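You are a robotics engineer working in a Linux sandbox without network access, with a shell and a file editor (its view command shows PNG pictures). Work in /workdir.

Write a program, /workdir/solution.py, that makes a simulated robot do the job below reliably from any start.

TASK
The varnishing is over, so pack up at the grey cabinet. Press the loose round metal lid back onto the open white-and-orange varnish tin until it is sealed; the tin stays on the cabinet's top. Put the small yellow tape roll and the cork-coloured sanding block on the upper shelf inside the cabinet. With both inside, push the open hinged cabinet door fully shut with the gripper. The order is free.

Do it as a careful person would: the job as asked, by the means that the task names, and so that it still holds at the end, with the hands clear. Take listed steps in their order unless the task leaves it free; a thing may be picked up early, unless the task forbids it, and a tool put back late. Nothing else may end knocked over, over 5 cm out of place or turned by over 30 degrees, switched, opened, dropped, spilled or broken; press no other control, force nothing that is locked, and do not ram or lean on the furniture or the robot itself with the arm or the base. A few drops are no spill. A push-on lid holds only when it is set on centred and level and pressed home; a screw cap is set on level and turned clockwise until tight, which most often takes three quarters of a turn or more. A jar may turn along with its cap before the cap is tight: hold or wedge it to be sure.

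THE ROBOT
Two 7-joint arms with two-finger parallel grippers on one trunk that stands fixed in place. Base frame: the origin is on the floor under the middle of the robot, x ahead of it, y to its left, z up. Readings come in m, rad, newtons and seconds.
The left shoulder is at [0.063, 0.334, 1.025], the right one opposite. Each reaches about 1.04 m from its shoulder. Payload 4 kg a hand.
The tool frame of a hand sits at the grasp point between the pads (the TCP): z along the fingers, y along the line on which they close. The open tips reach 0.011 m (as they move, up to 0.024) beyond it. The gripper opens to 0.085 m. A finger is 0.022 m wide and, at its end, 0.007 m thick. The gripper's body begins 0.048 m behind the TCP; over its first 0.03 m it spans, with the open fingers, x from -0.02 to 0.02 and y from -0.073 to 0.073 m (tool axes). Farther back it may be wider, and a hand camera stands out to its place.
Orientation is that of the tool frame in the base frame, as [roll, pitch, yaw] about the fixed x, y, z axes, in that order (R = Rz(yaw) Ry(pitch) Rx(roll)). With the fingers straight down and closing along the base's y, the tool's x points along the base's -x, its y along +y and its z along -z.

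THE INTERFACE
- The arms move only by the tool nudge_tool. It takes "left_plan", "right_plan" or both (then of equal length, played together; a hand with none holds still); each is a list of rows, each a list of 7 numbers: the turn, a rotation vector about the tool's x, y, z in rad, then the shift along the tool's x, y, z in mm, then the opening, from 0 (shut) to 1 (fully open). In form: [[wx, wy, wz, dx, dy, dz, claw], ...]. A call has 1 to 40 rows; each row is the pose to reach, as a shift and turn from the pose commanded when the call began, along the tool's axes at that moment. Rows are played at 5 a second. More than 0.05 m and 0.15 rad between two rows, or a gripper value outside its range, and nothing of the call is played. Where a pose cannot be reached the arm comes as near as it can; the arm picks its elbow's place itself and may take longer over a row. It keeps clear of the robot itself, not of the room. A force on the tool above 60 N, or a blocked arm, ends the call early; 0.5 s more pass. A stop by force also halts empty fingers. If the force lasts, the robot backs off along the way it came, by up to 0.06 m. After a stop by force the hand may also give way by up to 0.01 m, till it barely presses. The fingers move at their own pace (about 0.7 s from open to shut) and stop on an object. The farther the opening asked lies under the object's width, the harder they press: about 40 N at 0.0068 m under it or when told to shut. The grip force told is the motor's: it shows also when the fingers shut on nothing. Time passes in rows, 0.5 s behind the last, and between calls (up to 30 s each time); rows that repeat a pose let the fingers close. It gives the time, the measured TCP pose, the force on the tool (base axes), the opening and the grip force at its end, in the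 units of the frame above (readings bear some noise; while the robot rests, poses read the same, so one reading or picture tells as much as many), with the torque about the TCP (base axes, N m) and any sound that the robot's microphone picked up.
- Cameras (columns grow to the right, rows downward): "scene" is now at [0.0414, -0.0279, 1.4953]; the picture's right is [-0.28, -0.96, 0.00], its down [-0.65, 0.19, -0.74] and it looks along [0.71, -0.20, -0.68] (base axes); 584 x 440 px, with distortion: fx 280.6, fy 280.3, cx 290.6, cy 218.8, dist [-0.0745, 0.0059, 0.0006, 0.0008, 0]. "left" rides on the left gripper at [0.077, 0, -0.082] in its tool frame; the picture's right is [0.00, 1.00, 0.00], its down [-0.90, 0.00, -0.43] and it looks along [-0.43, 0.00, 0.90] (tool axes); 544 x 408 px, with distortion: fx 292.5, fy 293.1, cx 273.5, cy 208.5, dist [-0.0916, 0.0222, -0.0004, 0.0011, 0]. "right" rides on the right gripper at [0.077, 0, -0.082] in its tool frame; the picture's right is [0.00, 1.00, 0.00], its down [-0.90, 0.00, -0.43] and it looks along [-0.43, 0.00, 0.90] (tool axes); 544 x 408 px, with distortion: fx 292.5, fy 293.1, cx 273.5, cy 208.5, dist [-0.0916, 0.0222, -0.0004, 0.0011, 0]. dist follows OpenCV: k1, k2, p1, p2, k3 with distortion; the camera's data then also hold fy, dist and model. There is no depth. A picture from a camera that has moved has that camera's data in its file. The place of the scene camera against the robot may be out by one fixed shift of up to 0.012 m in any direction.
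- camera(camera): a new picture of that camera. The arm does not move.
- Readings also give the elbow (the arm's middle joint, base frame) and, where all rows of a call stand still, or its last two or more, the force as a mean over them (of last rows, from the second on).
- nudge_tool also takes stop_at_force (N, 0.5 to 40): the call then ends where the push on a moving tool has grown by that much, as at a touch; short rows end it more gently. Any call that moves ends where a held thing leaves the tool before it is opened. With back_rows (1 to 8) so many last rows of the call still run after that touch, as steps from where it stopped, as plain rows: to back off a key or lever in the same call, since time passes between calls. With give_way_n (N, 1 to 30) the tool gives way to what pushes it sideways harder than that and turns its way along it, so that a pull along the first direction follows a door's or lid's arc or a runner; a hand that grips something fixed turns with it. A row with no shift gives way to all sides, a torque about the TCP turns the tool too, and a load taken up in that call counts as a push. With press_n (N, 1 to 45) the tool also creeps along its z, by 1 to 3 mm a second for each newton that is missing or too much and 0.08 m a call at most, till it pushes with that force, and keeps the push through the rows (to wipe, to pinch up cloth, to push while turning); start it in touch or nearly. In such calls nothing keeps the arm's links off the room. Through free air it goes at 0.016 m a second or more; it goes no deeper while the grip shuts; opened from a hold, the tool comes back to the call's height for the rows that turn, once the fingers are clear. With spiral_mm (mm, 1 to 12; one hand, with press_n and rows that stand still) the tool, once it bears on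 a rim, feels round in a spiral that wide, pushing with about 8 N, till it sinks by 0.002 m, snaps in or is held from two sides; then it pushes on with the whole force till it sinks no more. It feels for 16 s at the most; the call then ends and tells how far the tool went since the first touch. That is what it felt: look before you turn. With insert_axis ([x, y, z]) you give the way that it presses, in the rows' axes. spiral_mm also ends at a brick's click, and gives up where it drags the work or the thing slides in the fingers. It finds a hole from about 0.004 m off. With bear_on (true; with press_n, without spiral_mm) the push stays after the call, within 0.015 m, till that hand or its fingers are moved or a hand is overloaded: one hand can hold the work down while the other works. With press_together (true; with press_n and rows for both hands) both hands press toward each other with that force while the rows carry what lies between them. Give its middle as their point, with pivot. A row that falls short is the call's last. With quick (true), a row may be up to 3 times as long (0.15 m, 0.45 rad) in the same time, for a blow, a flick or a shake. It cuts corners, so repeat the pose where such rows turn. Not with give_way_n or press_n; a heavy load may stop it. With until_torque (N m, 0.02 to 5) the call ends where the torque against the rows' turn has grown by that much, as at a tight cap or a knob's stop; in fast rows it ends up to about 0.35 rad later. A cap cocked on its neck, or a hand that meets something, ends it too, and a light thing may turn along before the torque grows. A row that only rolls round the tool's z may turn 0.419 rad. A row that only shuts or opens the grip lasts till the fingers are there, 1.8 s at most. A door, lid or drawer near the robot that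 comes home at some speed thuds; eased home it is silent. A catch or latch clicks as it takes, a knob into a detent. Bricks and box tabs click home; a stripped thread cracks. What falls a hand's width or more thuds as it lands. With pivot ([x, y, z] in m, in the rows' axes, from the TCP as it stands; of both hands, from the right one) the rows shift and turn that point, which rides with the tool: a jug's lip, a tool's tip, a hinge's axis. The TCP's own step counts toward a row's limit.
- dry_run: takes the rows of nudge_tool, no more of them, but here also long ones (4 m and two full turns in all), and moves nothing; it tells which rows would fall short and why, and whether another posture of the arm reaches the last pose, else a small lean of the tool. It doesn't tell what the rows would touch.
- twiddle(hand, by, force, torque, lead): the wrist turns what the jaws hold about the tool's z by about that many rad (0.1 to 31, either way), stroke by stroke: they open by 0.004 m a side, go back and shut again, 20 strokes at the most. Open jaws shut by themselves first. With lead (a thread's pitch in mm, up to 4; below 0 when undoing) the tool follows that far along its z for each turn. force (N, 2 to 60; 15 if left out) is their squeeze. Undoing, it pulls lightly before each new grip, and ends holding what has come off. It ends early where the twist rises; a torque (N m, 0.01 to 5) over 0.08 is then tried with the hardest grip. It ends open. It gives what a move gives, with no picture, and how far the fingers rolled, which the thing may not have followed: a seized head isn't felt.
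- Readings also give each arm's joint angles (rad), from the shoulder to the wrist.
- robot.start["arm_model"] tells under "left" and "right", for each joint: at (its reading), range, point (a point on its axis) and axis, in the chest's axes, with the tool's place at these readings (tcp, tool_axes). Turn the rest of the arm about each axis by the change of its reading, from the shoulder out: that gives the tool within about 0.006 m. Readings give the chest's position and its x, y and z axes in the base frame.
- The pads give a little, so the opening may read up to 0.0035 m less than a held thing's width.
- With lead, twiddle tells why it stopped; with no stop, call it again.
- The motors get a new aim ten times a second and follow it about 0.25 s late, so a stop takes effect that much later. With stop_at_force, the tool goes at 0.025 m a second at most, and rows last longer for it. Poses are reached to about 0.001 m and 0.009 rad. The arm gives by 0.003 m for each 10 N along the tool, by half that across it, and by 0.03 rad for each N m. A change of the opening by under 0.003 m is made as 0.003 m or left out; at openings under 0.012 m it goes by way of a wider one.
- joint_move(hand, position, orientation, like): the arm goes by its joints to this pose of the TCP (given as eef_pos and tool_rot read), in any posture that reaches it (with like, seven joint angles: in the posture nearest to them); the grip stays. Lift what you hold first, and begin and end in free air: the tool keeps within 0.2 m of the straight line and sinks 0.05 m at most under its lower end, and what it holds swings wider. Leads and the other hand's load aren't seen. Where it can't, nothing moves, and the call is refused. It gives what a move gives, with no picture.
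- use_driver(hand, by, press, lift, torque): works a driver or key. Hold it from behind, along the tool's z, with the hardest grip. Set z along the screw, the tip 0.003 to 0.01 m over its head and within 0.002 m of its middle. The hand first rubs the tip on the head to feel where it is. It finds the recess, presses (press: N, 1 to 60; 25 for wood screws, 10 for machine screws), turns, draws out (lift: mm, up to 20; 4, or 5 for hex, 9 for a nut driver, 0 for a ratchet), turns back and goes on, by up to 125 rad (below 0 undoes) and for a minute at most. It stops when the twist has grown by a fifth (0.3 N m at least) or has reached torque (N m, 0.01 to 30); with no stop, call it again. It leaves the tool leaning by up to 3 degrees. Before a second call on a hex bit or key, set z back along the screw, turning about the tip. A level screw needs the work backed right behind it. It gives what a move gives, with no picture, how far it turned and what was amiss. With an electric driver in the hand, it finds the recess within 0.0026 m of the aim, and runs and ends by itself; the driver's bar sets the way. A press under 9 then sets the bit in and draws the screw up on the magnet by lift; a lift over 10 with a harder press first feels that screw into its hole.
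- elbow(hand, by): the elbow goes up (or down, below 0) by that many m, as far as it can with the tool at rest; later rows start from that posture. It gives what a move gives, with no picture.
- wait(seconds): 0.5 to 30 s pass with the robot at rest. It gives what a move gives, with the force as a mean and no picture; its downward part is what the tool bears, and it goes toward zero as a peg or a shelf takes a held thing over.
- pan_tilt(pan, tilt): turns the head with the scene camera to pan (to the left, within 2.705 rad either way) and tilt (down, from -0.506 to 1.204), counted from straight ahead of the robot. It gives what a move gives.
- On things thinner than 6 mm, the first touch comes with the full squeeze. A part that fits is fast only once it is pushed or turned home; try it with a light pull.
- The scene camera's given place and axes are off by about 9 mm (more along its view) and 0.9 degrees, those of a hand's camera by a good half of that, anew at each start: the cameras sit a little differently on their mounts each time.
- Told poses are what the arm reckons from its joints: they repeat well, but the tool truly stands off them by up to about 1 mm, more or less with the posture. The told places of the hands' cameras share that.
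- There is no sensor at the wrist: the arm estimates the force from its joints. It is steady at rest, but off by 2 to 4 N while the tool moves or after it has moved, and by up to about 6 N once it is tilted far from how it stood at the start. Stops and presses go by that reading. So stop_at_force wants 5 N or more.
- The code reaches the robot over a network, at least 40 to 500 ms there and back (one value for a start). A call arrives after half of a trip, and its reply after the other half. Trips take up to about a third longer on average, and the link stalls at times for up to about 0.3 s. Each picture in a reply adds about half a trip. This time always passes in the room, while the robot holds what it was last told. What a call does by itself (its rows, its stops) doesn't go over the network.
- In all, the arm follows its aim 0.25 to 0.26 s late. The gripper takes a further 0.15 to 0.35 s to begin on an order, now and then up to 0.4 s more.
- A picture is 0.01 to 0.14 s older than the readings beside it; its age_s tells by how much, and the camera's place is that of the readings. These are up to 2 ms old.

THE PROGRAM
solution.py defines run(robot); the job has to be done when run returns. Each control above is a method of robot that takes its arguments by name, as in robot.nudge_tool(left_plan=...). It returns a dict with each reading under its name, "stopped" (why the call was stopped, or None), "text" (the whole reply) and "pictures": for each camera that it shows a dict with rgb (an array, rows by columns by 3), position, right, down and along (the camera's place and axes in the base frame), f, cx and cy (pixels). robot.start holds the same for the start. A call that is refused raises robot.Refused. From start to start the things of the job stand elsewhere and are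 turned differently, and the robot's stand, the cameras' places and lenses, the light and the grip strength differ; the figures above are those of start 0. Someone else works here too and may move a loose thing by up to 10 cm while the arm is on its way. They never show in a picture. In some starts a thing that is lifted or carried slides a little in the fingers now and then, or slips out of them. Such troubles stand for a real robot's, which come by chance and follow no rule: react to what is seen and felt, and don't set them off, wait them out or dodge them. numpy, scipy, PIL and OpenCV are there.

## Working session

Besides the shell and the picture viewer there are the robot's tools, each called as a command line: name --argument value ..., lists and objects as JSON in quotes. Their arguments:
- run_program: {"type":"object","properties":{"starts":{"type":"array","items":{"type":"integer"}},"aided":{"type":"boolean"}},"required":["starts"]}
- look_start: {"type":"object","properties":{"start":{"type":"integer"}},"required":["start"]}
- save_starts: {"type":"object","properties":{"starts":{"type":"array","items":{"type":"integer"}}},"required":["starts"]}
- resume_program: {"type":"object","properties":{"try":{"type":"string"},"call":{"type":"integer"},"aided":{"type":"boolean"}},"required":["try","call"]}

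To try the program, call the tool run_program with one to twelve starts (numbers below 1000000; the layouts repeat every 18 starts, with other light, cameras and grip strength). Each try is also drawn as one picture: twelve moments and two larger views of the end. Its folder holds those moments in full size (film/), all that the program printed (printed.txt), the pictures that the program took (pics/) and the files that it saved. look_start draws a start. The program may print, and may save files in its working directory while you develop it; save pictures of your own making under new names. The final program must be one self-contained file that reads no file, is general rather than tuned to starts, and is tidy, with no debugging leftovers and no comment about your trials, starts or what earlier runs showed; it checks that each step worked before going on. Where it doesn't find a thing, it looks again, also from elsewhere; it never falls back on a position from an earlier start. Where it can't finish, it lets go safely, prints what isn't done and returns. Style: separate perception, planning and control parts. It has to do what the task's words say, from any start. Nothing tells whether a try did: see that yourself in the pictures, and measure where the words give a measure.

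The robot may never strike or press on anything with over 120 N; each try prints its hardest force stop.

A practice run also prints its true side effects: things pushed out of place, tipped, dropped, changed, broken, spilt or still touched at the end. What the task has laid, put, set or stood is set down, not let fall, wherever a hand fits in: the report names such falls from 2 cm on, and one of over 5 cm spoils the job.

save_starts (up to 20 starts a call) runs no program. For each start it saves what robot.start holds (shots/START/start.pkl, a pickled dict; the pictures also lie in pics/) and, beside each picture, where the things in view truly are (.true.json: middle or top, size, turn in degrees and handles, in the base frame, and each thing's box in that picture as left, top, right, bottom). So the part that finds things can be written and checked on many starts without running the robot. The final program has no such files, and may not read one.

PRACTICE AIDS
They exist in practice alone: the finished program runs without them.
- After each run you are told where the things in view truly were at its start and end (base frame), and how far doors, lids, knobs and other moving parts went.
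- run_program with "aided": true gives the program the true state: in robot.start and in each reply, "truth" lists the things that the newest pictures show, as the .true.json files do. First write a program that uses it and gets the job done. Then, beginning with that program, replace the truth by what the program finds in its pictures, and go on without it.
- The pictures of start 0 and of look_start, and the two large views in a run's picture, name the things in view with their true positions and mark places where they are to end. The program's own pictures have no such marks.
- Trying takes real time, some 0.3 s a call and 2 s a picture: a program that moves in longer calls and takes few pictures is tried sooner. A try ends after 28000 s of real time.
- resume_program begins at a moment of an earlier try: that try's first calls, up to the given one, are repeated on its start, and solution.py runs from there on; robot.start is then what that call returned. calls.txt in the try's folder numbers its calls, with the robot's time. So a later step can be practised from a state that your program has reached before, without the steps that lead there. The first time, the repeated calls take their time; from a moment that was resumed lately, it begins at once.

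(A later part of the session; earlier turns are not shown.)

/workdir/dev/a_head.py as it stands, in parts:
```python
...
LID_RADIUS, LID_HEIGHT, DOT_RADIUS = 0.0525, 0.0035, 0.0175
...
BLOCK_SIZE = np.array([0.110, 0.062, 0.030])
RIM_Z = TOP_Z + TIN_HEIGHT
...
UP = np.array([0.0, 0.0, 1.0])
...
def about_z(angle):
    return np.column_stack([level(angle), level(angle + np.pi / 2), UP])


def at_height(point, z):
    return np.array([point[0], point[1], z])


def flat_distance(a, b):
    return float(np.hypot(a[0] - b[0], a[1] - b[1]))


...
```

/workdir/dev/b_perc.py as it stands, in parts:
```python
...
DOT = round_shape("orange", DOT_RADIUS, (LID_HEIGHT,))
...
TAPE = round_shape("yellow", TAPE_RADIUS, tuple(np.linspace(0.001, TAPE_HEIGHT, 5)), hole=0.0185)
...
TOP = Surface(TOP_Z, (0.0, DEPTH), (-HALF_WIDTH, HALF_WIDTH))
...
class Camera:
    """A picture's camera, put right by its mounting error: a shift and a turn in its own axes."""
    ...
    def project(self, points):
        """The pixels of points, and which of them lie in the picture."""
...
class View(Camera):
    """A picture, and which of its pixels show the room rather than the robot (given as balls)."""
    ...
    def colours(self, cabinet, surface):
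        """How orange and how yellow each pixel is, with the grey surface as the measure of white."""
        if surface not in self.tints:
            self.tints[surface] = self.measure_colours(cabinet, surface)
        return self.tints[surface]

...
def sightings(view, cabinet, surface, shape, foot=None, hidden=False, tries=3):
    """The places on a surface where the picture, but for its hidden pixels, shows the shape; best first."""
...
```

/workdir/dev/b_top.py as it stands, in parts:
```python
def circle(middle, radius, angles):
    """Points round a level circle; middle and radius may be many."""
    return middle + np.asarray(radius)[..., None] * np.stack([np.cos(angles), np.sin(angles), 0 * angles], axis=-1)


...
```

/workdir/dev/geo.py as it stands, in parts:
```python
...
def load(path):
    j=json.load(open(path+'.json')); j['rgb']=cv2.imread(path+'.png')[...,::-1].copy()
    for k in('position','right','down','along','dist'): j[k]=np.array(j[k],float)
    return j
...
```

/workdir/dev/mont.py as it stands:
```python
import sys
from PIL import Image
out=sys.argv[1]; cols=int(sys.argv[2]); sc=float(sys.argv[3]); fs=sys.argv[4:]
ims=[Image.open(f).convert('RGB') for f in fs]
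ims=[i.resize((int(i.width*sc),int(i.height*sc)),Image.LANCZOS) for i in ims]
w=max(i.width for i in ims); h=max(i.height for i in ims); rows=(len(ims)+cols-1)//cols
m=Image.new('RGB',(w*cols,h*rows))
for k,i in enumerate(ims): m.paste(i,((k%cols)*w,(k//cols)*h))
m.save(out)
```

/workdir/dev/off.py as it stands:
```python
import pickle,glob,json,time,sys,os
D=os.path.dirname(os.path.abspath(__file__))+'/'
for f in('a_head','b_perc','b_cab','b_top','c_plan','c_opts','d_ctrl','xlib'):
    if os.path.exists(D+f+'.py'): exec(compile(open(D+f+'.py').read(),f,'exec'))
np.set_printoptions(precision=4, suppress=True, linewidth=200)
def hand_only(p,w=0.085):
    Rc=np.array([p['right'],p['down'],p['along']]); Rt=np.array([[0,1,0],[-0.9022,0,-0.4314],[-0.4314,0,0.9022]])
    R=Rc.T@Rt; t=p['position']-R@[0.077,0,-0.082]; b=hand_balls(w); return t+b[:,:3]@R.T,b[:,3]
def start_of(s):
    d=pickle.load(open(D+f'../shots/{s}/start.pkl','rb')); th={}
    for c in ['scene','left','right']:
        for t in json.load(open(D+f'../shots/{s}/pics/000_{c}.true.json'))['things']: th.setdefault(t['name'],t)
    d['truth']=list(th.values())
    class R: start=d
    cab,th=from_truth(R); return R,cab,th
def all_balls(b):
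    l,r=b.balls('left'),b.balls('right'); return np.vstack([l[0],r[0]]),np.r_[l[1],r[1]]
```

```bash
cd /workdir/runs/011_start2; cut -c1-250 log.txt | head -90
```

```text
cabinet [0.4444 0.1307 0.    ] [44.0114 99.9245] 0.23441622
start tin(0.641 0.087 52 s0.88 d45) lid(0.438 0.219 128 s0.90 d11) tape(0.572 0.229 -172 s0.83 d12) block(0.394 0.351 138 s0.99 d11)
===== Sealing 
plan 108 156 0.87 None [-0.8103 -0.3048  0.2964  1.8554  0.0878  1.5785  2.1418] route 1
   . l 11.1 swing<reach<park<work_with [0.1198 0.5204 1.1193] err [-0.2  0.4 -0.7] 0.005 F [-0.9, -0.8, 1.1] w 0.0851 0.0 
plan 69 76 1.88 None [ 0.8777  0.0332 -0.0812  1.6993 -0.0101  0.7984  0.0223] route 1
   . r 20.0 swing<reach<calibrate_on<cal [0.345  0.0814 1.1415] err [ 0.1 -0.3  0.4] 0.003 F [-0.9, -0.8, 0.4] w 0.0851 0.1 
   . r 22.6 go<calibrate_on<calibrate [0.3829 0.1384 1.0424] err [-0.6 -0.3 -0.4] 0.003 F [-0.1, 0.8, 2.1] w 0.0851 0.0 
   . r 27.1 go<calibrate_on<calibrate [0.3833 0.1394 1.0426] err [-0.2  0.7 -0.2] 0.002 F [-2.4, 0.9, 0.3] w 0.0851 0.0 
   . r 33.9 go<calibrate_on<calibrate [0.3841 0.1387 1.0428] err [ 0.6 -0.   0. ] 0.004 F [-1.3, -0.6, 0.9] w 0.0851 0.1 
   . r 36.2 go<calibrate_on<calibrate [0.3445 0.0816 1.1414] err [-0.4 -0.1  0.3] 0.005 F [0.0, 0.0, -0.1] w 0.0851 0.1 
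calibration 5 [ 0.0022 -0.0031  0.0011  0.0037 -0.0031 -0.001 ] [0.4395 0.209  0.9035] 0.31725690359101577
plan 264 283 0.75 None [-0.07   -0.244  -0.3473  2.3156 -0.5788  0.3178  0.6112] route 1
   . r 40.3 swing<reach<face<measure_cab [ 0.4201 -0.1711  1.0591] err [-0.5 -0.1  0.3] 0.003 F [0.3, 2.3, 1.8] w 0.0851 0.1 
cabinet [0.4585 0.1008 0.    ] [45.1233 99.9045] 0.51623976
study None None tin(0.641 0.087 52 s0.88 d45) lid(0.437 0.205 161 s0.98 d12) tape(0.568 0.226 68 s0.89 d8) block(0.394 0.351 138 s0.99 d11)
study None None tin(0.641 0.087 52 s0.88 d45) lid(0.440 0.209 109 s0.97 d3) tape(0.574 0.219 -146 s0.83 d4) block(0.396 0.341 138 s0.96 d4)
study None None tin(0.641 0.087 52 s0.88 d45) lid(0.440 0.209 90 s0.94 d2) tape(0.574 0.219 -146 s0.83 d4) block(0.396 0.342 138 s0.97 d3)
study None None tin(0.641 0.087 52 s0.88 d45) lid(0.440 0.209 90 s0.94 d2) tape(0.573 0.220 55 s0.84 d4) block(0.396 0.342 138 s0.97 d3)
study None None tin(0.641 0.087 52 s0.88 d45) lid(0.440 0.209 90 s0.94 d2) tape(0.573 0.220 55 s0.84 d4) block(0.396 0.342 138 s0.97 d3)
study None None tin(0.662 0.069 141 s0.83 d8) lid(0.440 0.209 90 s0.94 d2) tape(0.573 0.220 55 s0.84 d4) block(0.386 0.329 135 s0.95 d4)
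plan 264 349 0.64 None [ 0.3901  0.39   -0.2932  1.3047  0.1728  0.8543 -0.1075] route 1
   . r 55.6 swing<reach<face<find [0.596  0.0247 1.1282] err [0.3 0.2 0.5] 0.004 F [-1.0, -2.0, 2.0] w 0.0851 0.0 
study tin (array([0.6514, 0.076 , 0.9   ]), np.float32(0.91), np.float64(0.0019)) tin(0.651 0.076 100 s0.91 d2) lid(0.433 0.211 -162 s0.85 d4) tape(0.565 0.221 96 s0.83 d4) block(0.386 0.329 135 s0.95 d4)
plan 264 251 0.37 None [ 0.7724  0.3164 -0.2433  1.7756  0.1809  0.452  -0.1443] route 1
   . r 59.8 swing<reach<face<find [0.3876 0.1443 1.0177] err [-0.4  0.2 -0.5] 0.005 F [0.1, -0.3, 1.9] w 0.0851 0.0 
study lid (array([0.4391, 0.2092, 0.9   ]), np.float64(0.93), np.float64(0.0019)) tin(0.651 0.076 100 s0.91 d2) lid(0.439 0.209 162 s0.93 d2) tape(0.565 0.221 96 s0.83 d4) block(0.395 0.342 138 s0.98 d3)
plan 54 83 0.98 None [ 0.9139  0.8042 -0.1391  0.8869  0.1893  1.1173 -0.2598] route 1
   . r 65.3 swing<reach<bring_to_edge<ru [0.4808 0.252  0.9904] err [-0.   0.8 -0.5] 0.006 F [-0.6, 0.3, 2.3] w 0.0851 0.0 
study lid None tin(0.651 0.076 100 s0.91 d2) lid(0.439 0.209 162 s0.93 d2) tape(0.565 0.221 96 s0.83 d4) block(0.393 0.343 137 s0.98 d2)
plan 264 253 0.52 None [ 0.7647  0.3215 -0.2434  1.7683  0.1829  0.4545 -0.1457] route 1
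   . r 70.3 swing<reach<face<find [0.393  0.1429 1.0183] err [-0.4 -0.3  0.1] 0.003 F [0.0, 0.4, 1.2] w 0.0851 0.0 
study lid (array([0.4392, 0.2092, 0.9   ]), np.float64(0.94), np.float64(0.0019)) tin(0.651 0.076 100 s0.91 d2) lid(0.439 0.209 162 s0.94 d2) tape(0.565 0.221 96 s0.83 d4) block(0.393 0.343 137 s0.98 d2)
plan 54 123 0.97 None [ 0.9138  0.8043 -0.1388  0.8866  0.1891  1.1174 -0.2596] route 1
   . r 75.6 swing<reach<bring_to_edge<ru [0.4804 0.251  0.9907] err [-0.5 -0.2 -0.2] 0.002 F [-1.1, 0.4, 0.7] w 0.0851 0.0 
study lid None tin(0.651 0.076 100 s0.91 d2) lid(0.439 0.209 162 s0.94 d2) tape(0.565 0.221 96 s0.83 d4) block(0.393 0.343 137 s0.98 d2)
plan 264 254 0.52 None [ 0.7646  0.3216 -0.2434  1.7681  0.183   0.4545 -0.1457] route 1
   . r 80.7 swing<reach<face<find [0.3932 0.1433 1.0183] err [-0.3  0.1  0.1] 0.004 F [-0.4, 0.1, 0.4] w 0.0851 0.1 
study lid (array([0.4391, 0.2091, 0.9   ]), np.float64(0.93), np.float64(0.0019)) tin(0.651 0.076 100 s0.91 d2) lid(0.439 0.209 -180 s0.93 d2) tape(0.565 0.221 96 s0.83 d4) block(0.393 0.343 137 s0.98 d2)
plan 54 167 0.35 None [ 0.9138  0.804  -0.1388  0.8871  0.1891  1.1172 -0.2596] route 1
   . r 86.3 swing<reach<bring_to_edge<ru [0.4814 0.2515 0.9907] err [ 0.5  0.4 -0.2] 0.004 F [-2.2, -0.9, 2.0] w 0.0851 0.0 
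study lid None tin(0.651 0.076 100 s0.91 d2) lid(0.439 0.209 -180 s0.93 d2) tape(0.565 0.221 96 s0.83 d4) block(0.393 0.343 137 s0.98 d2)
plan 264 253 0.52 None [ 0.7644  0.3214 -0.2435  1.7684  0.183   0.4545 -0.1458] route 1
   . r 91.5 swing<reach<face<find [0.3933 0.1429 1.0183] err [-0.1 -0.2  0.1] 0.004 F [-1.1, -0.5, 0.7] w 0.0851 0.1 
study lid (array([0.4391, 0.2092, 0.9   ]), np.float64(0.93), np.float64(0.0019)) tin(0.651 0.076 100 s0.91 d2) lid(0.439 0.209 -180 s0.93 d2) tape(0.565 0.221 96 s0.83 d4) block(0.393 0.343 137 s0.98 d2)
plan 54 151 0.45 None [ 0.9136  0.8041 -0.1393  0.8871  0.1895  1.1172 -0.2598] route 1
   . r 97.0 swing<reach<bring_to_edge<ru [0.4807 0.2509 0.9915] err [-0.2 -0.2  0.6] 0.003 F [-0.7, 0.6, 2.2] w 0.0851 0.0 
study lid None tin(0.651 0.076 100 s0.91 d2) lid(0.439 0.209 -180 s0.93 d2) tape(0.565 0.221 96 s0.83 d4) block(0.393 0.342 137 s0.98 d2)
plan 264 253 0.52 None [ 0.7644  0.3214 -0.2436  1.7684  0.1831  0.4545 -0.1458] route 1
   . r 102.1 swing<reach<face<find [0.3932 0.1429 1.0185] err [-0.2 -0.2  0.3] 0.002 F [-0.5, 1.8, 1.0] w 0.0851 0.1 
study lid (array([0.4391, 0.2094, 0.9   ]), np.float64(0.94), np.float64(0.0019)) tin(0.651 0.076 100 s0.91 d2) lid(0.439 0.209 -180 s0.93 d2) tape(0.565 0.221 96 s0.83 d4) block(0.393 0.342 137 s0.98 d2)
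plan 54 160 0.35 None [ 0.9131  0.8042 -0.1406  0.887   0.1906  1.1173 -0.2603] route 1
   . r 107.4 swing<reach<bring_to_edge<ru [0.4815 0.2517 0.9914] err [0.6 0.6 0.5] 0.002 F [-0.6, -0.6, 1.5] w 0.0851 0.1 
study lid None tin(0.651 0.076 100 s0.91 d2) lid(0.439 0.209 -180 s0.93 d2) tape(0.565 0.221 96 s0.83 d4) block(0.393 0.342 137 s0.98 d2)
plan 264 253 0.52 None [ 0.7645  0.3214 -0.2433  1.7684  0.1829  0.4545 -0.1457] route 1
   . r 112.4 swing<reach<face<find [0.3932 0.1428 1.0177] err [-0.2 -0.3 -0.5] 0.003 F [-0.4, -0.1, 0.7] w 0.0851 0.0 
study lid (array([0.4392, 0.2096, 0.9   ]), np.float64(0.93), np.float64(0.0019)) tin(0.651 0.076 100 s0.91 d2) lid(0.439 0.210 -180 s0.93 d2) tape(0.565 0.221 96 s0.83 d4) block(0.393 0.342 137 s0.98 d2)
TROUBLE Traceback (most recent call last):
  File "solution.py", line 1757, in run
    task.run()
    ~~~~~~~~^^
  File "solution.py", line 1460, in run
    self.bring_to_edge()
    ~~~~~~~~~~~~~~~~~~^^
  File "solution.py", line 1482, in bring_to_edge
    raise Trouble("the lid did not come to the edge")
<run_path>.Trouble: the lid did not come to the edge

===== Shelving tape
plan 241 368 0.48 None [ 0.3235  0.6194 -0.5508  1.3089  0.0175  0.7437  0.5258] route 1
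   . r 117.8 swing<reach<face<find [0.5388 0.1452 1.0337] err [-0.  -0.4  0. ] 0.003 F [-1.6, 0.3, -0.8] w 0.0851 0.2 
study tape (array([0.5704, 0.2187, 0.9   ]), np.float64(0.72), np.float64(0.0019)) tin(0.651 0.076 100 s0.91 d2) lid(0.439 0.210 -180 s0.93 d2) tape(0.570 0.219 -174 s0.72 d2) block(0.393 0.342 137 s0.98 d2)
plan 258 296 0.65 None [ 1.131   0.5542  0.2069  1.3308  0.292   0.7573 -0.716 ] route 1
   . r 124.2 swing<reach<face<find [0.499  0.1842 1.0288] err [-0.1  0.6 -0.1] 0.007 F [1.4, -0.1, 0.5] w 0.0851 0.1 
   . r 125.4 swing<reach<face<find [0.4969 0.1853 1.0337] err [-0.5 -0.   0. ] 0.004 F [-1.1, 0.0, 0.3] w 0.0851 0.0 
study tape (array([0.5688, 0.2192, 0.9   ]), np.float64(0.74), np.float64(0.0019)) tin(0.651 0.076 100 s0.91 d2) lid(0.434 0.209 -180 s0.80 d2) tape(0.569 0.219 -171 s0.74 d2) block(0.393 0.342 137 s0.98 d2)
grasp tape right [30. 40. 50. 60.] True
plan 144 18 1.49 (np.float64(0.6981317007977318), np.float64(0.5235987755982988)) [ 1.1121  0.6516  0.3345  1.7196 -0.0976 -0.2333 -0.1503] route 2
   . r 133.4 swing<reach<pick<run [0.4884 0.2434 1.0504] err [-0.1 -0.   0.4] 0.006 F [-1.2, 0.0, 1.8] w 0.0851 0.0 
   . r 135.5 swing<reach<pick<run [0.5614 0.213  0.9865] err [-0.2 -0.2 -0.2] 0.003 F [-2.8, -0.9, 1.4] w 0.0851 0.1 
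study tape (array([0.5643, 0.2151, 0.9   ]), np.float64(0.72), np.float64(0.0015)) tin(0.651 0.076 100 s0.91 d2) lid(0.434 0.209 -180 s0.80 d2) tape(0.564 0.215 -171 s0.72 d1) block(0.393 0.342 137 s0.98 d2)
   . r 138.3 go<pick<run [0.5569 0.2086 0.9865] err [-0.2 -0.5 -0.2] 0.004 F [-1.4, 0.5, 2.2] w 0.0851 0.0 
   . r 141.7 feel<pick<run [0.5571 0.2091 0.9218] err [-0.   0.   0.1] 0.003 F [-2.1, 1.3, 2.4] w 0.0851 0.0 
   . r 143.6 grip<pick<run<run [0.5571 0.2091 0.9216] err [-0.   0.  -0.1] 0.003 F [-2.3, 1.2, 2.6] w 0.0621 30.6 
   . r 145.2 rise<run<run [0.5572 0.2089 1.0072] err [ 0.1 -0.2  0.5] 0.003 F [0.1, 0.6, 1.6] w 0.0621 30.6 
plan 126 105 0.16 [0.7486 0.0237 0.482 ] [ 0.6296  1.666   0.2414  2.0364  0.0122 -1.5971 -0.2705] route 4
   . r 153.5 swing<reach<put_on_shelf<run [0.4307 0.3066 1.2758] err [ 0.6 -0.1 -1. ] 0.005 F [-2.8, 1.0, 0.5] w 0.0621 30.6 
   . r 156.8 swing<reach<put_on_shelf<run [0.1613 0.1433 0.9689] err [ 0.4 -0.3 -0.5] 0.003 F [-1.3, 0.2, -0.6] w 0.0621 30.8 
   . r 160.4 swing<reach<put_on_shelf<run [ 0.4161 -0.0276  0.5976] err [-0.3  0.  -0.1] 0.003 F [0.7, -0.8, 1.5] w 0.0621 30.5 
   . r 163.6 swing<reach<put_on_shelf<run [ 0.5343 -0.1002  0.5684] err [-0.3  0.3 -0.3] 0.003 F [-0.5, 1.0, 0.8] w 0.0621 31.2 
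```

```bash
cd /workdir/runs/011_start2; ls pics | grep png | tr '\n' ' '; cut -c1-250 log.txt | sed -n 91,104p; grep -n "Shelving block" -A12 log.txt | head -30 | cut -c1-250
```

```text
000_left.png 000_right.png 000_scene.png 005_right.png 007_right.png 010_right.png 013_right.png 015_right.png 018_right.png 021_right.png 023_right.png 026_right.png 028_right.png 032_right.png 035_right.png 038_right.png 041_right.png 044_right.png 046_right.png 049_right.png 052_right.png 054_right.png 058_right.png 062_right.png 080_right.png 087_right.png 090_right.png 093_right.png 095_right.png 097_right.png 100_right.png 102_right.png 104_right.png 107_right.png 109_right.png 111_right.png 114_right.png 117_right.png 120_right.png 124_right.png 126_right.png 129_right.png 131_right.png 134_right.png 138_right.png 141_right.png 144_right.png 148_right.png 151_right.png 154_right.png 158_right.png 161_right.png 164_right.png 167_right.png 171_right.png    . r 166.4 go<put_on_shelf<run [0.7408 0.0188 0.5486] err [ 0.3 -0.2 -0.1] 0.002 F [-1.9, 1.3, 2.1] w 0.0621 30.5 
   . r 169.8 feel<set_down<put_on_shelf [0.7418 0.0197 0.5036] err [1.3 0.7 2.9] 0.005 F [-0.8, -0.9, 5.9] w 0.0621 31.2 
   . r 171.7 grip<set_down<put_on_shelf<r [0.7408 0.0186 0.5005] err [-1.  -1.1 -3.1] 0.0 F [-1.0, 1.0, 1.8] w 0.0851 0.1 
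   . r 173.0 rise<set_down<put_on_shelf [0.7406 0.0196 0.5456] err [-0.2  1.   0.1] 0.0 F [-1.6, 1.1, 1.3] w 0.0851 0.0 
   . r 175.7 put_on_shelf<run<run [ 0.535  -0.0986  0.5702] err [0.4 1.9 1.5] 0.002 F [-0.1, 1.3, 1.3] w 0.0851 0.0 
shelf tape (array([ 0.1623, -0.2627,  0.482 ]), array([0.0106, 0.0069, 0.    ]), np.float64(0.8125937031484258))
===== Shelving block
plan 264 334 1.06 None [ 0.5936  0.6235 -0.5851  1.2757  0.0542  0.7776  0.4948] route 4
   . r 183.2 swing<reach<face<find [ 0.4619 -0.0609  0.6321] err [0.1 0.7 0.3] 0.003 F [-0.1, -0.5, 1.0] w 0.0851 0.0 
   . r 187.4 swing<reach<face<find [0.2621 0.1284 0.8665] err [-0.3 -0.  -0.1] 0.001 F [0.2, 1.0, -0.3] w 0.0851 0.1 
   . r 190.8 swing<reach<face<find [0.2268 0.2061 1.0355] err [0.2 0.1 0.1] 0.003 F [-0.8, 1.3, 0.6] w 0.0851 0.1 
   . r 193.3 swing<reach<face<find [0.389  0.2624 1.045 ] err [0.1 0.3 0.3] 0.004 F [-1.2, -0.6, 0.0] w 0.0851 0.1 
study block (array([0.398 , 0.3371, 0.9   ]), np.float64(0.96), np.float64(0.0019)) tin(0.651 0.076 100 s0.91 d2) lid(0.442 0.204 -164 s0.94 d2) block(0.398 0.337 138 s0.96 d2)
plan 264 186 0.71 None [ 0.9846  0.6062 -0.5519  1.2932  0.8535  0.9568 -1.0563] route 2
97:===== Shelving block
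98-plan 264 334 1.06 None [ 0.5936  0.6235 -0.5851  1.2757  0.0542  0.7776  0.4948] route 4
99-   . r 183.2 swing<reach<face<find [ 0.4619 -0.0609  0.6321] err [0.1 0.7 0.3] 0.003 F [-0.1, -0.5, 1.0] w 0.0851 0.0 
100-   . r 187.4 swing<reach<face<find [0.2621 0.1284 0.8665] err [-0.3 -0.  -0.1] 0.001 F [0.2, 1.0, -0.3] w 0.0851 0.1 
101-   . r 190.8 swing<reach<face<find [0.2268 0.2061 1.0355] err [0.2 0.1 0.1] 0.003 F [-0.8, 1.3, 0.6] w 0.0851 0.1 
102-   . r 193.3 swing<reach<face<find [0.389  0.2624 1.045 ] err [0.1 0.3 0.3] 0.004 F [-1.2, -0.6, 0.0] w 0.0851 0.1 
103-study block (array([0.398 , 0.3371, 0.9   ]), np.float64(0.96), np.float64(0.0019)) tin(0.651 0.076 100 s0.91 d2) lid(0.442 0.204 -164 s0.94 d2) block(0.398 0.337 138 s0.96 d2)
104-plan 264 186 0.71 None [ 0.9846  0.6062 -0.5519  1.2932  0.8535  0.9568 -1.0563] route 2
105-   . r 198.3 swing<reach<face<find [0.3055 0.2867 1.0653] err [-0.7  0.4  0.1] 0.005 F [-1.6, -0.1, 0.0] w 0.0851 0.0 
106-   . r 201.9 swing<reach<face<find [0.3367 0.285  1.0454] err [-0.3  0.2  0.7] 0.002 F [-0.2, 0.3, 1.1] w 0.0851 0.0 
107-study block (array([0.3963, 0.3385, 0.9   ]), np.float64(0.96), np.float64(0.0019)) tin(0.651 0.076 100 s0.91 d2) lid(0.442 0.204 -164 s0.94 d2) block(0.398 0.337 138 s0.96 d2)
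108-TROUBLE Traceback (most recent call last):
109-  File "solution.py", line 1757, in run
--
169:===== Shelving block
170-plan 264 327 0.45 None [ 0.3871  0.7994 -1.1186  1.265   0.6358  0.8741  0.1194] route 2
171-   . r 272.4 swing<reach<face<find [0.4085 0.2188 1.0577] err [ 0.4  0.1 -0.1] 0.006 F [-0.6, 0.2, -0.7] w 0.0851 0.0 
172-   . r 274.3 swing<reach<face<find [0.3899 0.2624 1.0446] err [ 0.7  0.2 -0.1] 0.003 F [-1.1, 0.2, 0.8] w 0.0851 0.0 
173-study block (array([0.398 , 0.3373, 0.9   ]), np.float64(0.96), np.float64(0.0019)) tin(0.651 0.076 100 s0.91 d2) lid(0.442 0.204 52 s0.92 d2) block(0.398 0.337 138 s0.96 d2)
174-plan 264 202 0.61 None [ 1.0468  0.5842 -0.4326  1.2954  0.7677  0.918  -1.0094] route 1
175-   . r 280.3 swing<reach<face<find [0.3372 0.285  1.0451] err [ 0.2 -0.1  0.4] 0.005 F [-0.5, 1.4, 0.3] w 0.0851 0.0 
176-study block (array([0.3966, 0.3385, 0.9   ]), np.float64(0.97), np.float64(0.0019)) tin(0.651 0.076 100 s0.91 d2) lid(0.442 0.204 52 s0.92 d2) block(0.398 0.337 138 s0.96 d2)
177-TROUBLE Traceback (most recent call last):
178-  File "solution.py", line 1757, in run
179-    task.run()
180-    ~~~~~~~~^^
181-  File "solution.py", line 1612, in run
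--
246:===== Shelving block
247-plan 264 325 0.46 None [ 0.535   0.6552 -0.7112  1.2714  0.1843  0.785   0.4075] route 2
```

```bash
cd /workdir/runs/011_start2/pics; python /workdir/dev/mont.py /tmp/a.png 3 1.0 018_right.png 021_right.png 026_right.png 054_right.png 062_right.png 080_right.png; grep -n "turned\|heard" ../log.txt | head; sed -n 1,40p ../calls.txt | tr '\n' ';'
```

```text
1 11.1 s joint_move;2 20.0 s joint_move;3 20.2 s camera;4 22.6 s nudge_tool;5 22.8 s camera;6 27.1 s nudge_tool;7 27.4 s camera;8 33.9 s nudge_tool;9 34.1 s camera;10 36.2 s nudge_tool;11 36.4 s camera;12 40.3 s joint_move;13 40.6 s camera;14 55.6 s joint_move;15 55.9 s camera;16 59.8 s joint_move;17 60.1 s camera;18 65.3 s joint_move;19 65.6 s camera;20 70.3 s joint_move;21 70.6 s camera;22 75.6 s joint_move;23 75.8 s camera;24 80.7 s joint_move;25 80.9 s camera;26 86.3 s joint_move;27 86.5 s camera;28 91.5 s joint_move;29 91.7 s camera;30 97.0 s joint_move;31 97.2 s camera;32 102.1 s joint_move;33 102.3 s camera;34 107.4 s joint_move;35 107.6 s camera;36 112.4 s joint_move;37 112.7 s camera;38 117.8 s joint_move;39 118.0 s camera;40 124.2 s joint_move;
```

View /tmp/a.png

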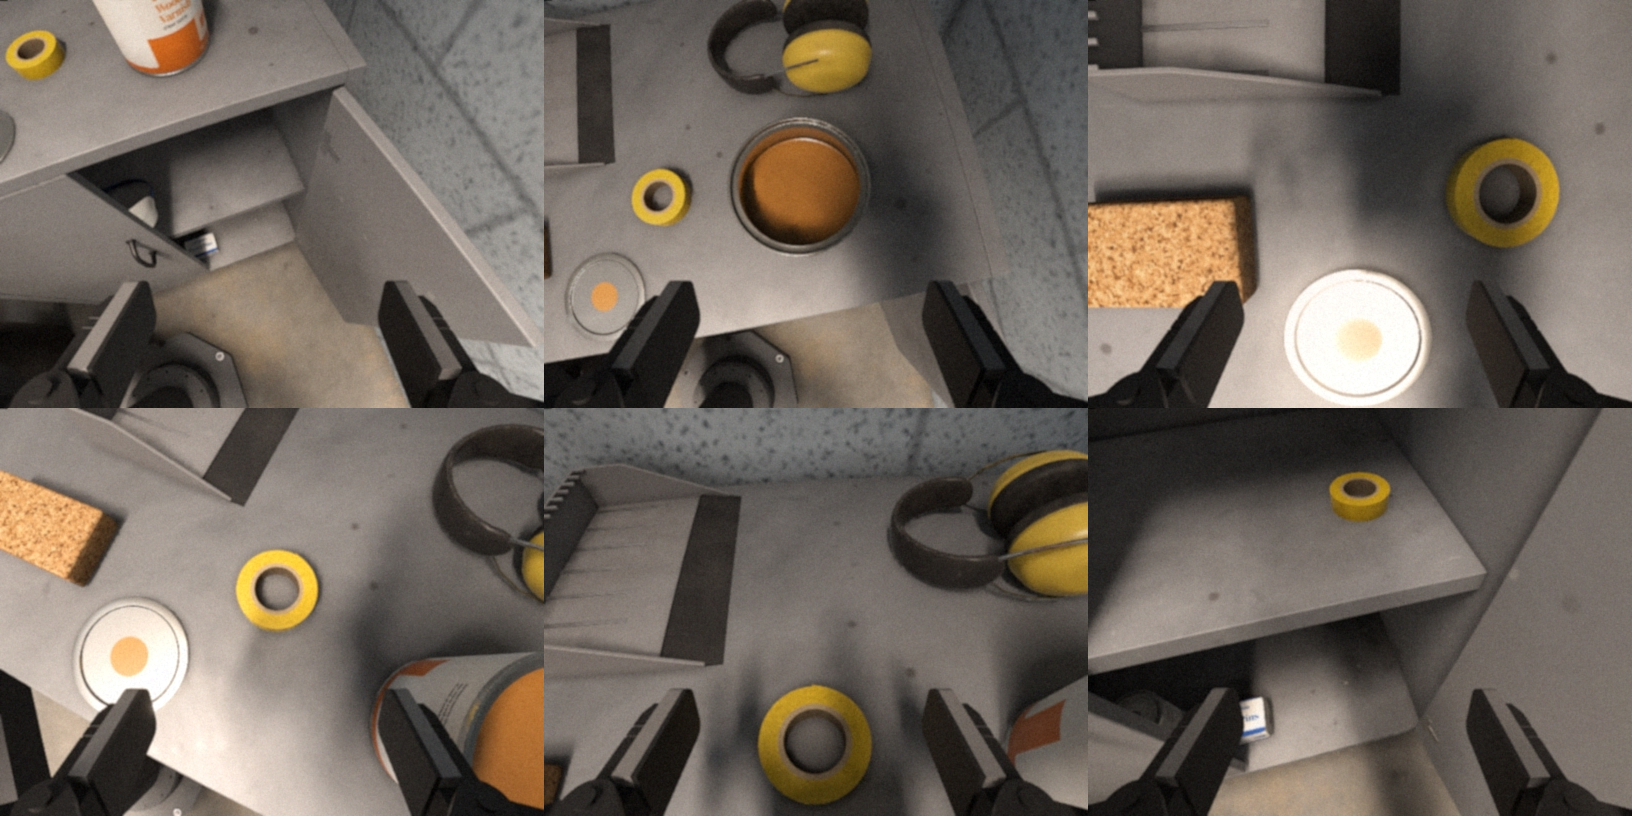

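```bash
cd /workdir/runs/011_start2/pics; cat 015_right.json; echo; ls | head -20; cd /workdir/dev; cat > t12.py <<'E'
from off import *
from geo import load
R,cab,th=start_of(2); e=np.array([0.0022,-0.0031,0.0011,0.0037,-0.0031,-0.001]); ims=[]
for n in ('005','013','015','021','062','080'):
    p=load(f'../runs/011_start2/pics/{n}_right'); v=View(p,e,hand_only(p)); im=cv2.resize(p['rgb'][...,::-1],None,fx=1.15,fy=1.15,interpolation=cv2.INTER_CUBIC)
    a=np.linspace(0,6.28,24); pts=[circle(at_height(th['lid']['centre'],0.9035),r,a) for r in(DOT_RADIUS,LID_RADIUS)]+[circle(at_height(th['insulating tape']['centre'],0.919),r,a) for r in(0.031,0.0185)]+[circle(at_height(th['wood varnish tin']['centre'],RIM_Z),0.053,a),circle(np.array([0.756,0.028,0.501]),0.031,a)]
    pts.append((np.mgrid[-1:1:5j,-1:1:2j,1:2].reshape(3,-1).T*BLOCK_SIZE/2)@about_z(A(th['sanding block']['yaw'])).T+th['sanding block']['centre'])
    px,ok=v.project(np.vstack(pts))
    for q in px[ok]: cv2.circle(im,tuple(np.round(((q+.5)*1.15-.5)*16).astype(int)),16,(255,0,0),-1,cv2.LINE_AA,4)
    im[cv2.resize((~v.free).astype('u1'),im.shape[1::-1])>0,1]=120
    ims.append(im)
cv2.imwrite('/tmp/a.png',np.vstack([np.hstack(ims[:3]),np.hstack(ims[3:])]))
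E
python t12.py
```

```text
{"position": [0.2612, 0.0949, 1.2159], "right": [0.5953, 0.573, 0.5633], "down": [0.5244, -0.8082, 0.268], "along": [0.6089, 0.1359, -0.7815], "f": 292.5, "cx": 273.5, "cy": 208.5, "fy": 293.1, "dist": [-0.0916, 0.0222, -0.0004, 0.0011, 0], "model": "radial", "age_s": 0.034}
000_left.json
000_left.png
000_right.json
000_right.png
000_scene.json
000_scene.png
005_right.json
005_right.png
007_right.json
007_right.png
010_right.json
010_right.png
013_right.json
013_right.png
015_right.json
015_right.png
018_right.json
018_right.png
021_right.json
021_right.png
```

View /tmp/a.png

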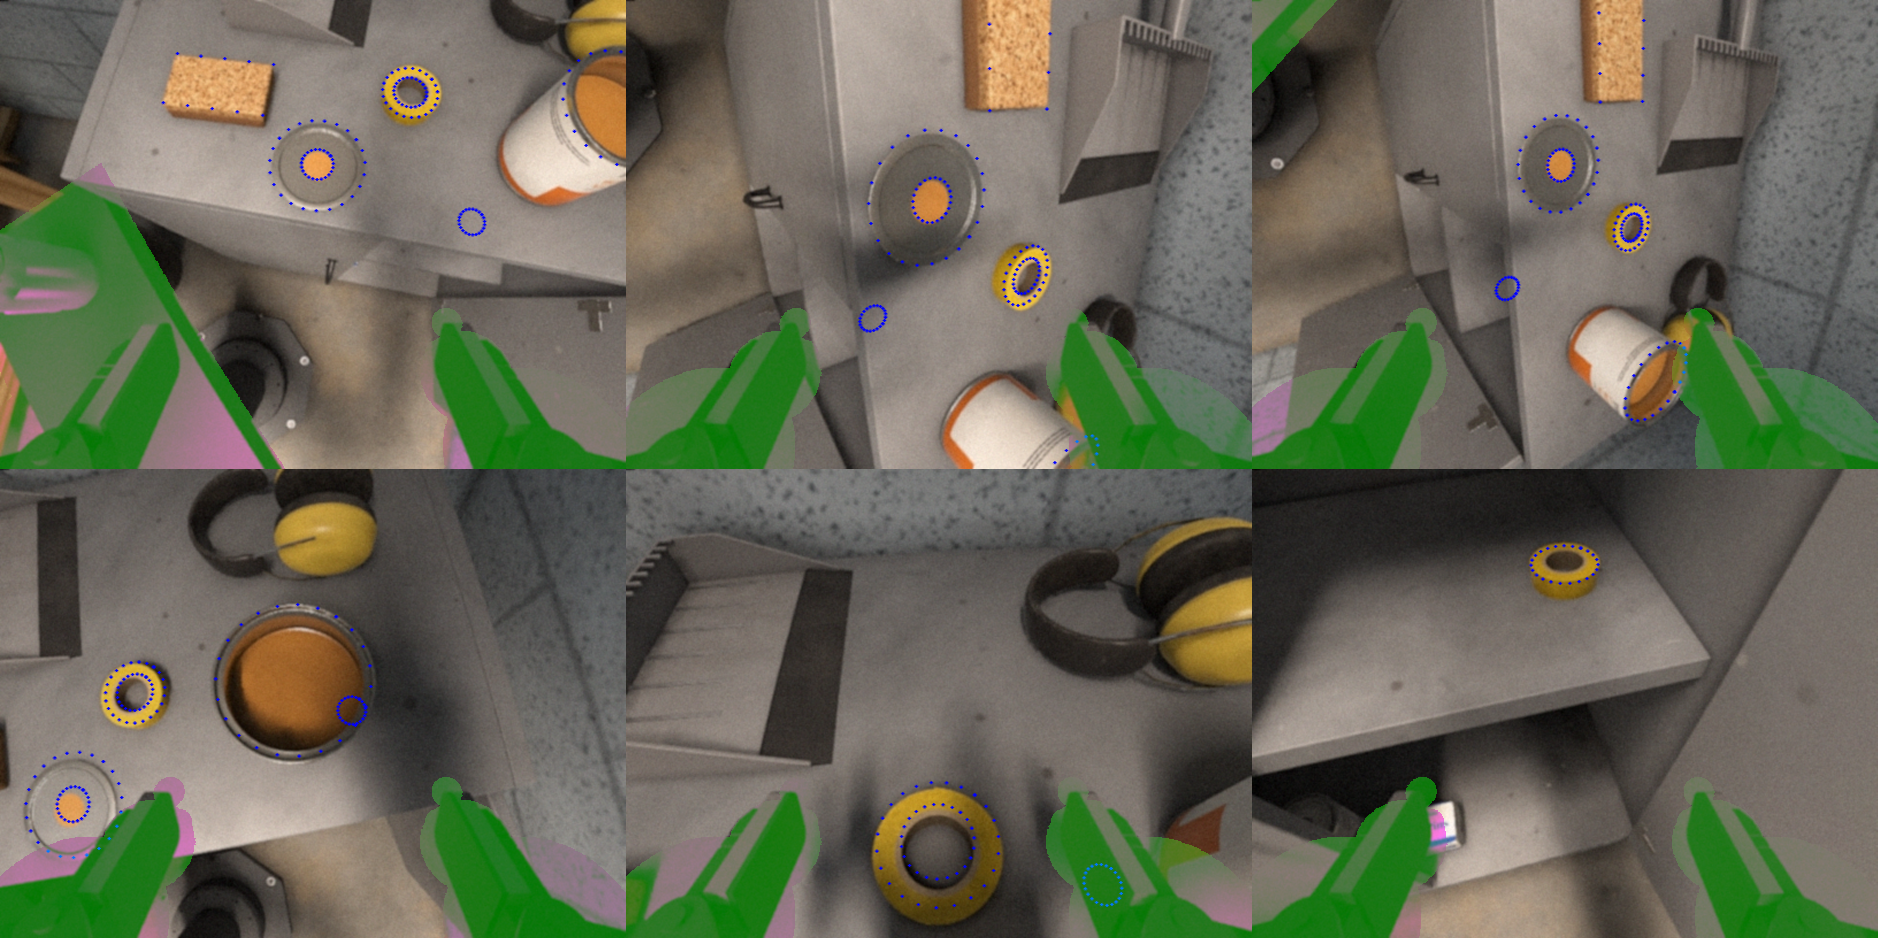

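```bash
cd /workdir/dev; cat > t13.py <<'E'
from off import *
from geo import load
R,cab,th=start_of(2); e=np.array([0.0022,-0.0031,0.0011,0.0037,-0.0031,-0.001]); obs=[]; ims=[]
for f in sorted(glob.glob('../runs/011_start2/pics/0[0-6]*_right.json'))[1:]:
    p=load(f[:-5]); v=View(p,e,hand_only(p))
    for k,sh in(('lid',DOT),('insulating tape',TAPE)):
        for g in sightings(v,cab,TOP,sh):
            if flat_distance(g.place,th[k]['centre'])<0.02 and g.score>0.7:
                t=UP*(sh.heights[-1]); obs.append((p,v.project(g.place+t)[0],at_height(th[k]['centre'],0.9)+t,f[-14:-11],k[:3],g.score))
    if f[-14:-11] in('054','062','026'):
        c=v.colours(cab,TOP); ims.append(np.vstack([p['rgb'][...,::-1],(np.dstack([c['yellow']*0,c['yellow'],c['orange']])*255).astype('u1')]))
cv2.imwrite('/tmp/a.png',np.hstack(ims))
res=lambda x:np.concatenate([Camera(p,x).project(X)[0]-px for p,px,X,*_ in obs])
x=least_squares(res,e,x_scale=0.005,loss='soft_l1').x; print(x)
for o,a,b in zip(obs,res(e).reshape(-1,2),res(x).reshape(-1,2)): print(o[3],o[4],round(o[5],2),np.round(o[1]),np.round(a,1),np.round(b,1))
E
python t13.py
```

```text
[ 0.0028 -0.0046  0.0111 -0.0003  0.0015 -0.0057]
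005 lid 0.97 [276. 144.] [-0.6 -1.3] [-0.  -0.7]
005 ins 0.83 [359.  78.] [-2.5  1.7] [-0.   0.2]
007 lid 0.94 [277. 175.] [-0.8 -2. ] [-0.2 -0.5]
007 ins 0.78 [395.  81.] [-4.5  3. ] [0.1 0.4]
010 lid 0.98 [276. 161.] [-1.9  0.3] [-1.5  1.3]
010 ins 0.85 [184.  32.] [2.9 2.3] [-0.6 -0.9]
013 lid 0.98 [264. 176.] [ 1.7 -1.8] [ 1.9 -0.2]
013 ins 0.81 [350. 243.] [-2.3 -3.2] [ 1.1 -0. ]
015 lid 0.97 [267. 144.] [ 1.3 -0.8] [ 1.7 -0.1]
015 ins 0.85 [331. 199.] [-1.5 -1.7] [ 0.8 -0. ]
018 ins 0.89 [30. 48.] [5.2 0.2] [-0.1  0.1]
021 lid 0.85 [ 60. 296.] [ 3.1 -5.2] [-1.3  0.5]
021 ins 0.84 [113. 196.] [ 4.1 -2.2] [0.5 0.6]
023 lid 0.94 [277. 174.] [-0.5 -2.4] [ 0.  -0.9]
023 ins 0.78 [408.  71.] [-5.9  3.1] [-0.4 -0.3]
028 lid 0.92 [270. 177.] [-0.6 -2.4] [-0.3 -0.7]
028 ins 0.78 [400.  72.] [-5.5  3. ] [-0.3 -0.4]
032 ins 0.7 [420. 191.] [-9.5  0.4] [-0.9  2.4]
035 lid 0.93 [269. 178.] [-0.1 -2.5] [ 0.1 -0.8]
035 ins 0.77 [401.  72.] [-6.1  3.1] [-0.9 -0.2]
041 lid 0.93 [270. 178.] [-0.4 -2.5] [-0.2 -0.8]
041 ins 0.8 [400.  72.] [-4.8  3.7] [0.4 0.4]
044 ins 0.71 [419. 191.] [-9.3 -1.2] [-0.8  0.8]
046 lid 0.95 [269. 177.] [-0.2 -2.2] [ 0.1 -0.5]
046 ins 0.79 [399.  71.] [-4.2  3.6] [0.9 0.3]
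052 lid 0.93 [269. 177.] [-0. -2.] [ 0.2 -0.3]
052 ins 0.77 [400.  71.] [-5.   3.7] [0.2 0.3]
054 lid 0.73 [128. 247.] [ 5.3 -4. ] [0.5 1.1]
054 ins 0.75 [276. 180.] [ 0.3 -1. ] [0.9 0.8]
058 lid 0.8 [209. 341.] [ 0.6 -7.5] [-1.   1.4]
058 ins 0.73 [269. 181.] [-0.1 -1.9] [ 0.1 -0.1]
062 ins 0.72 [271. 335.] [ -0.1 -12.8] [ 0.6 -1.8]
```

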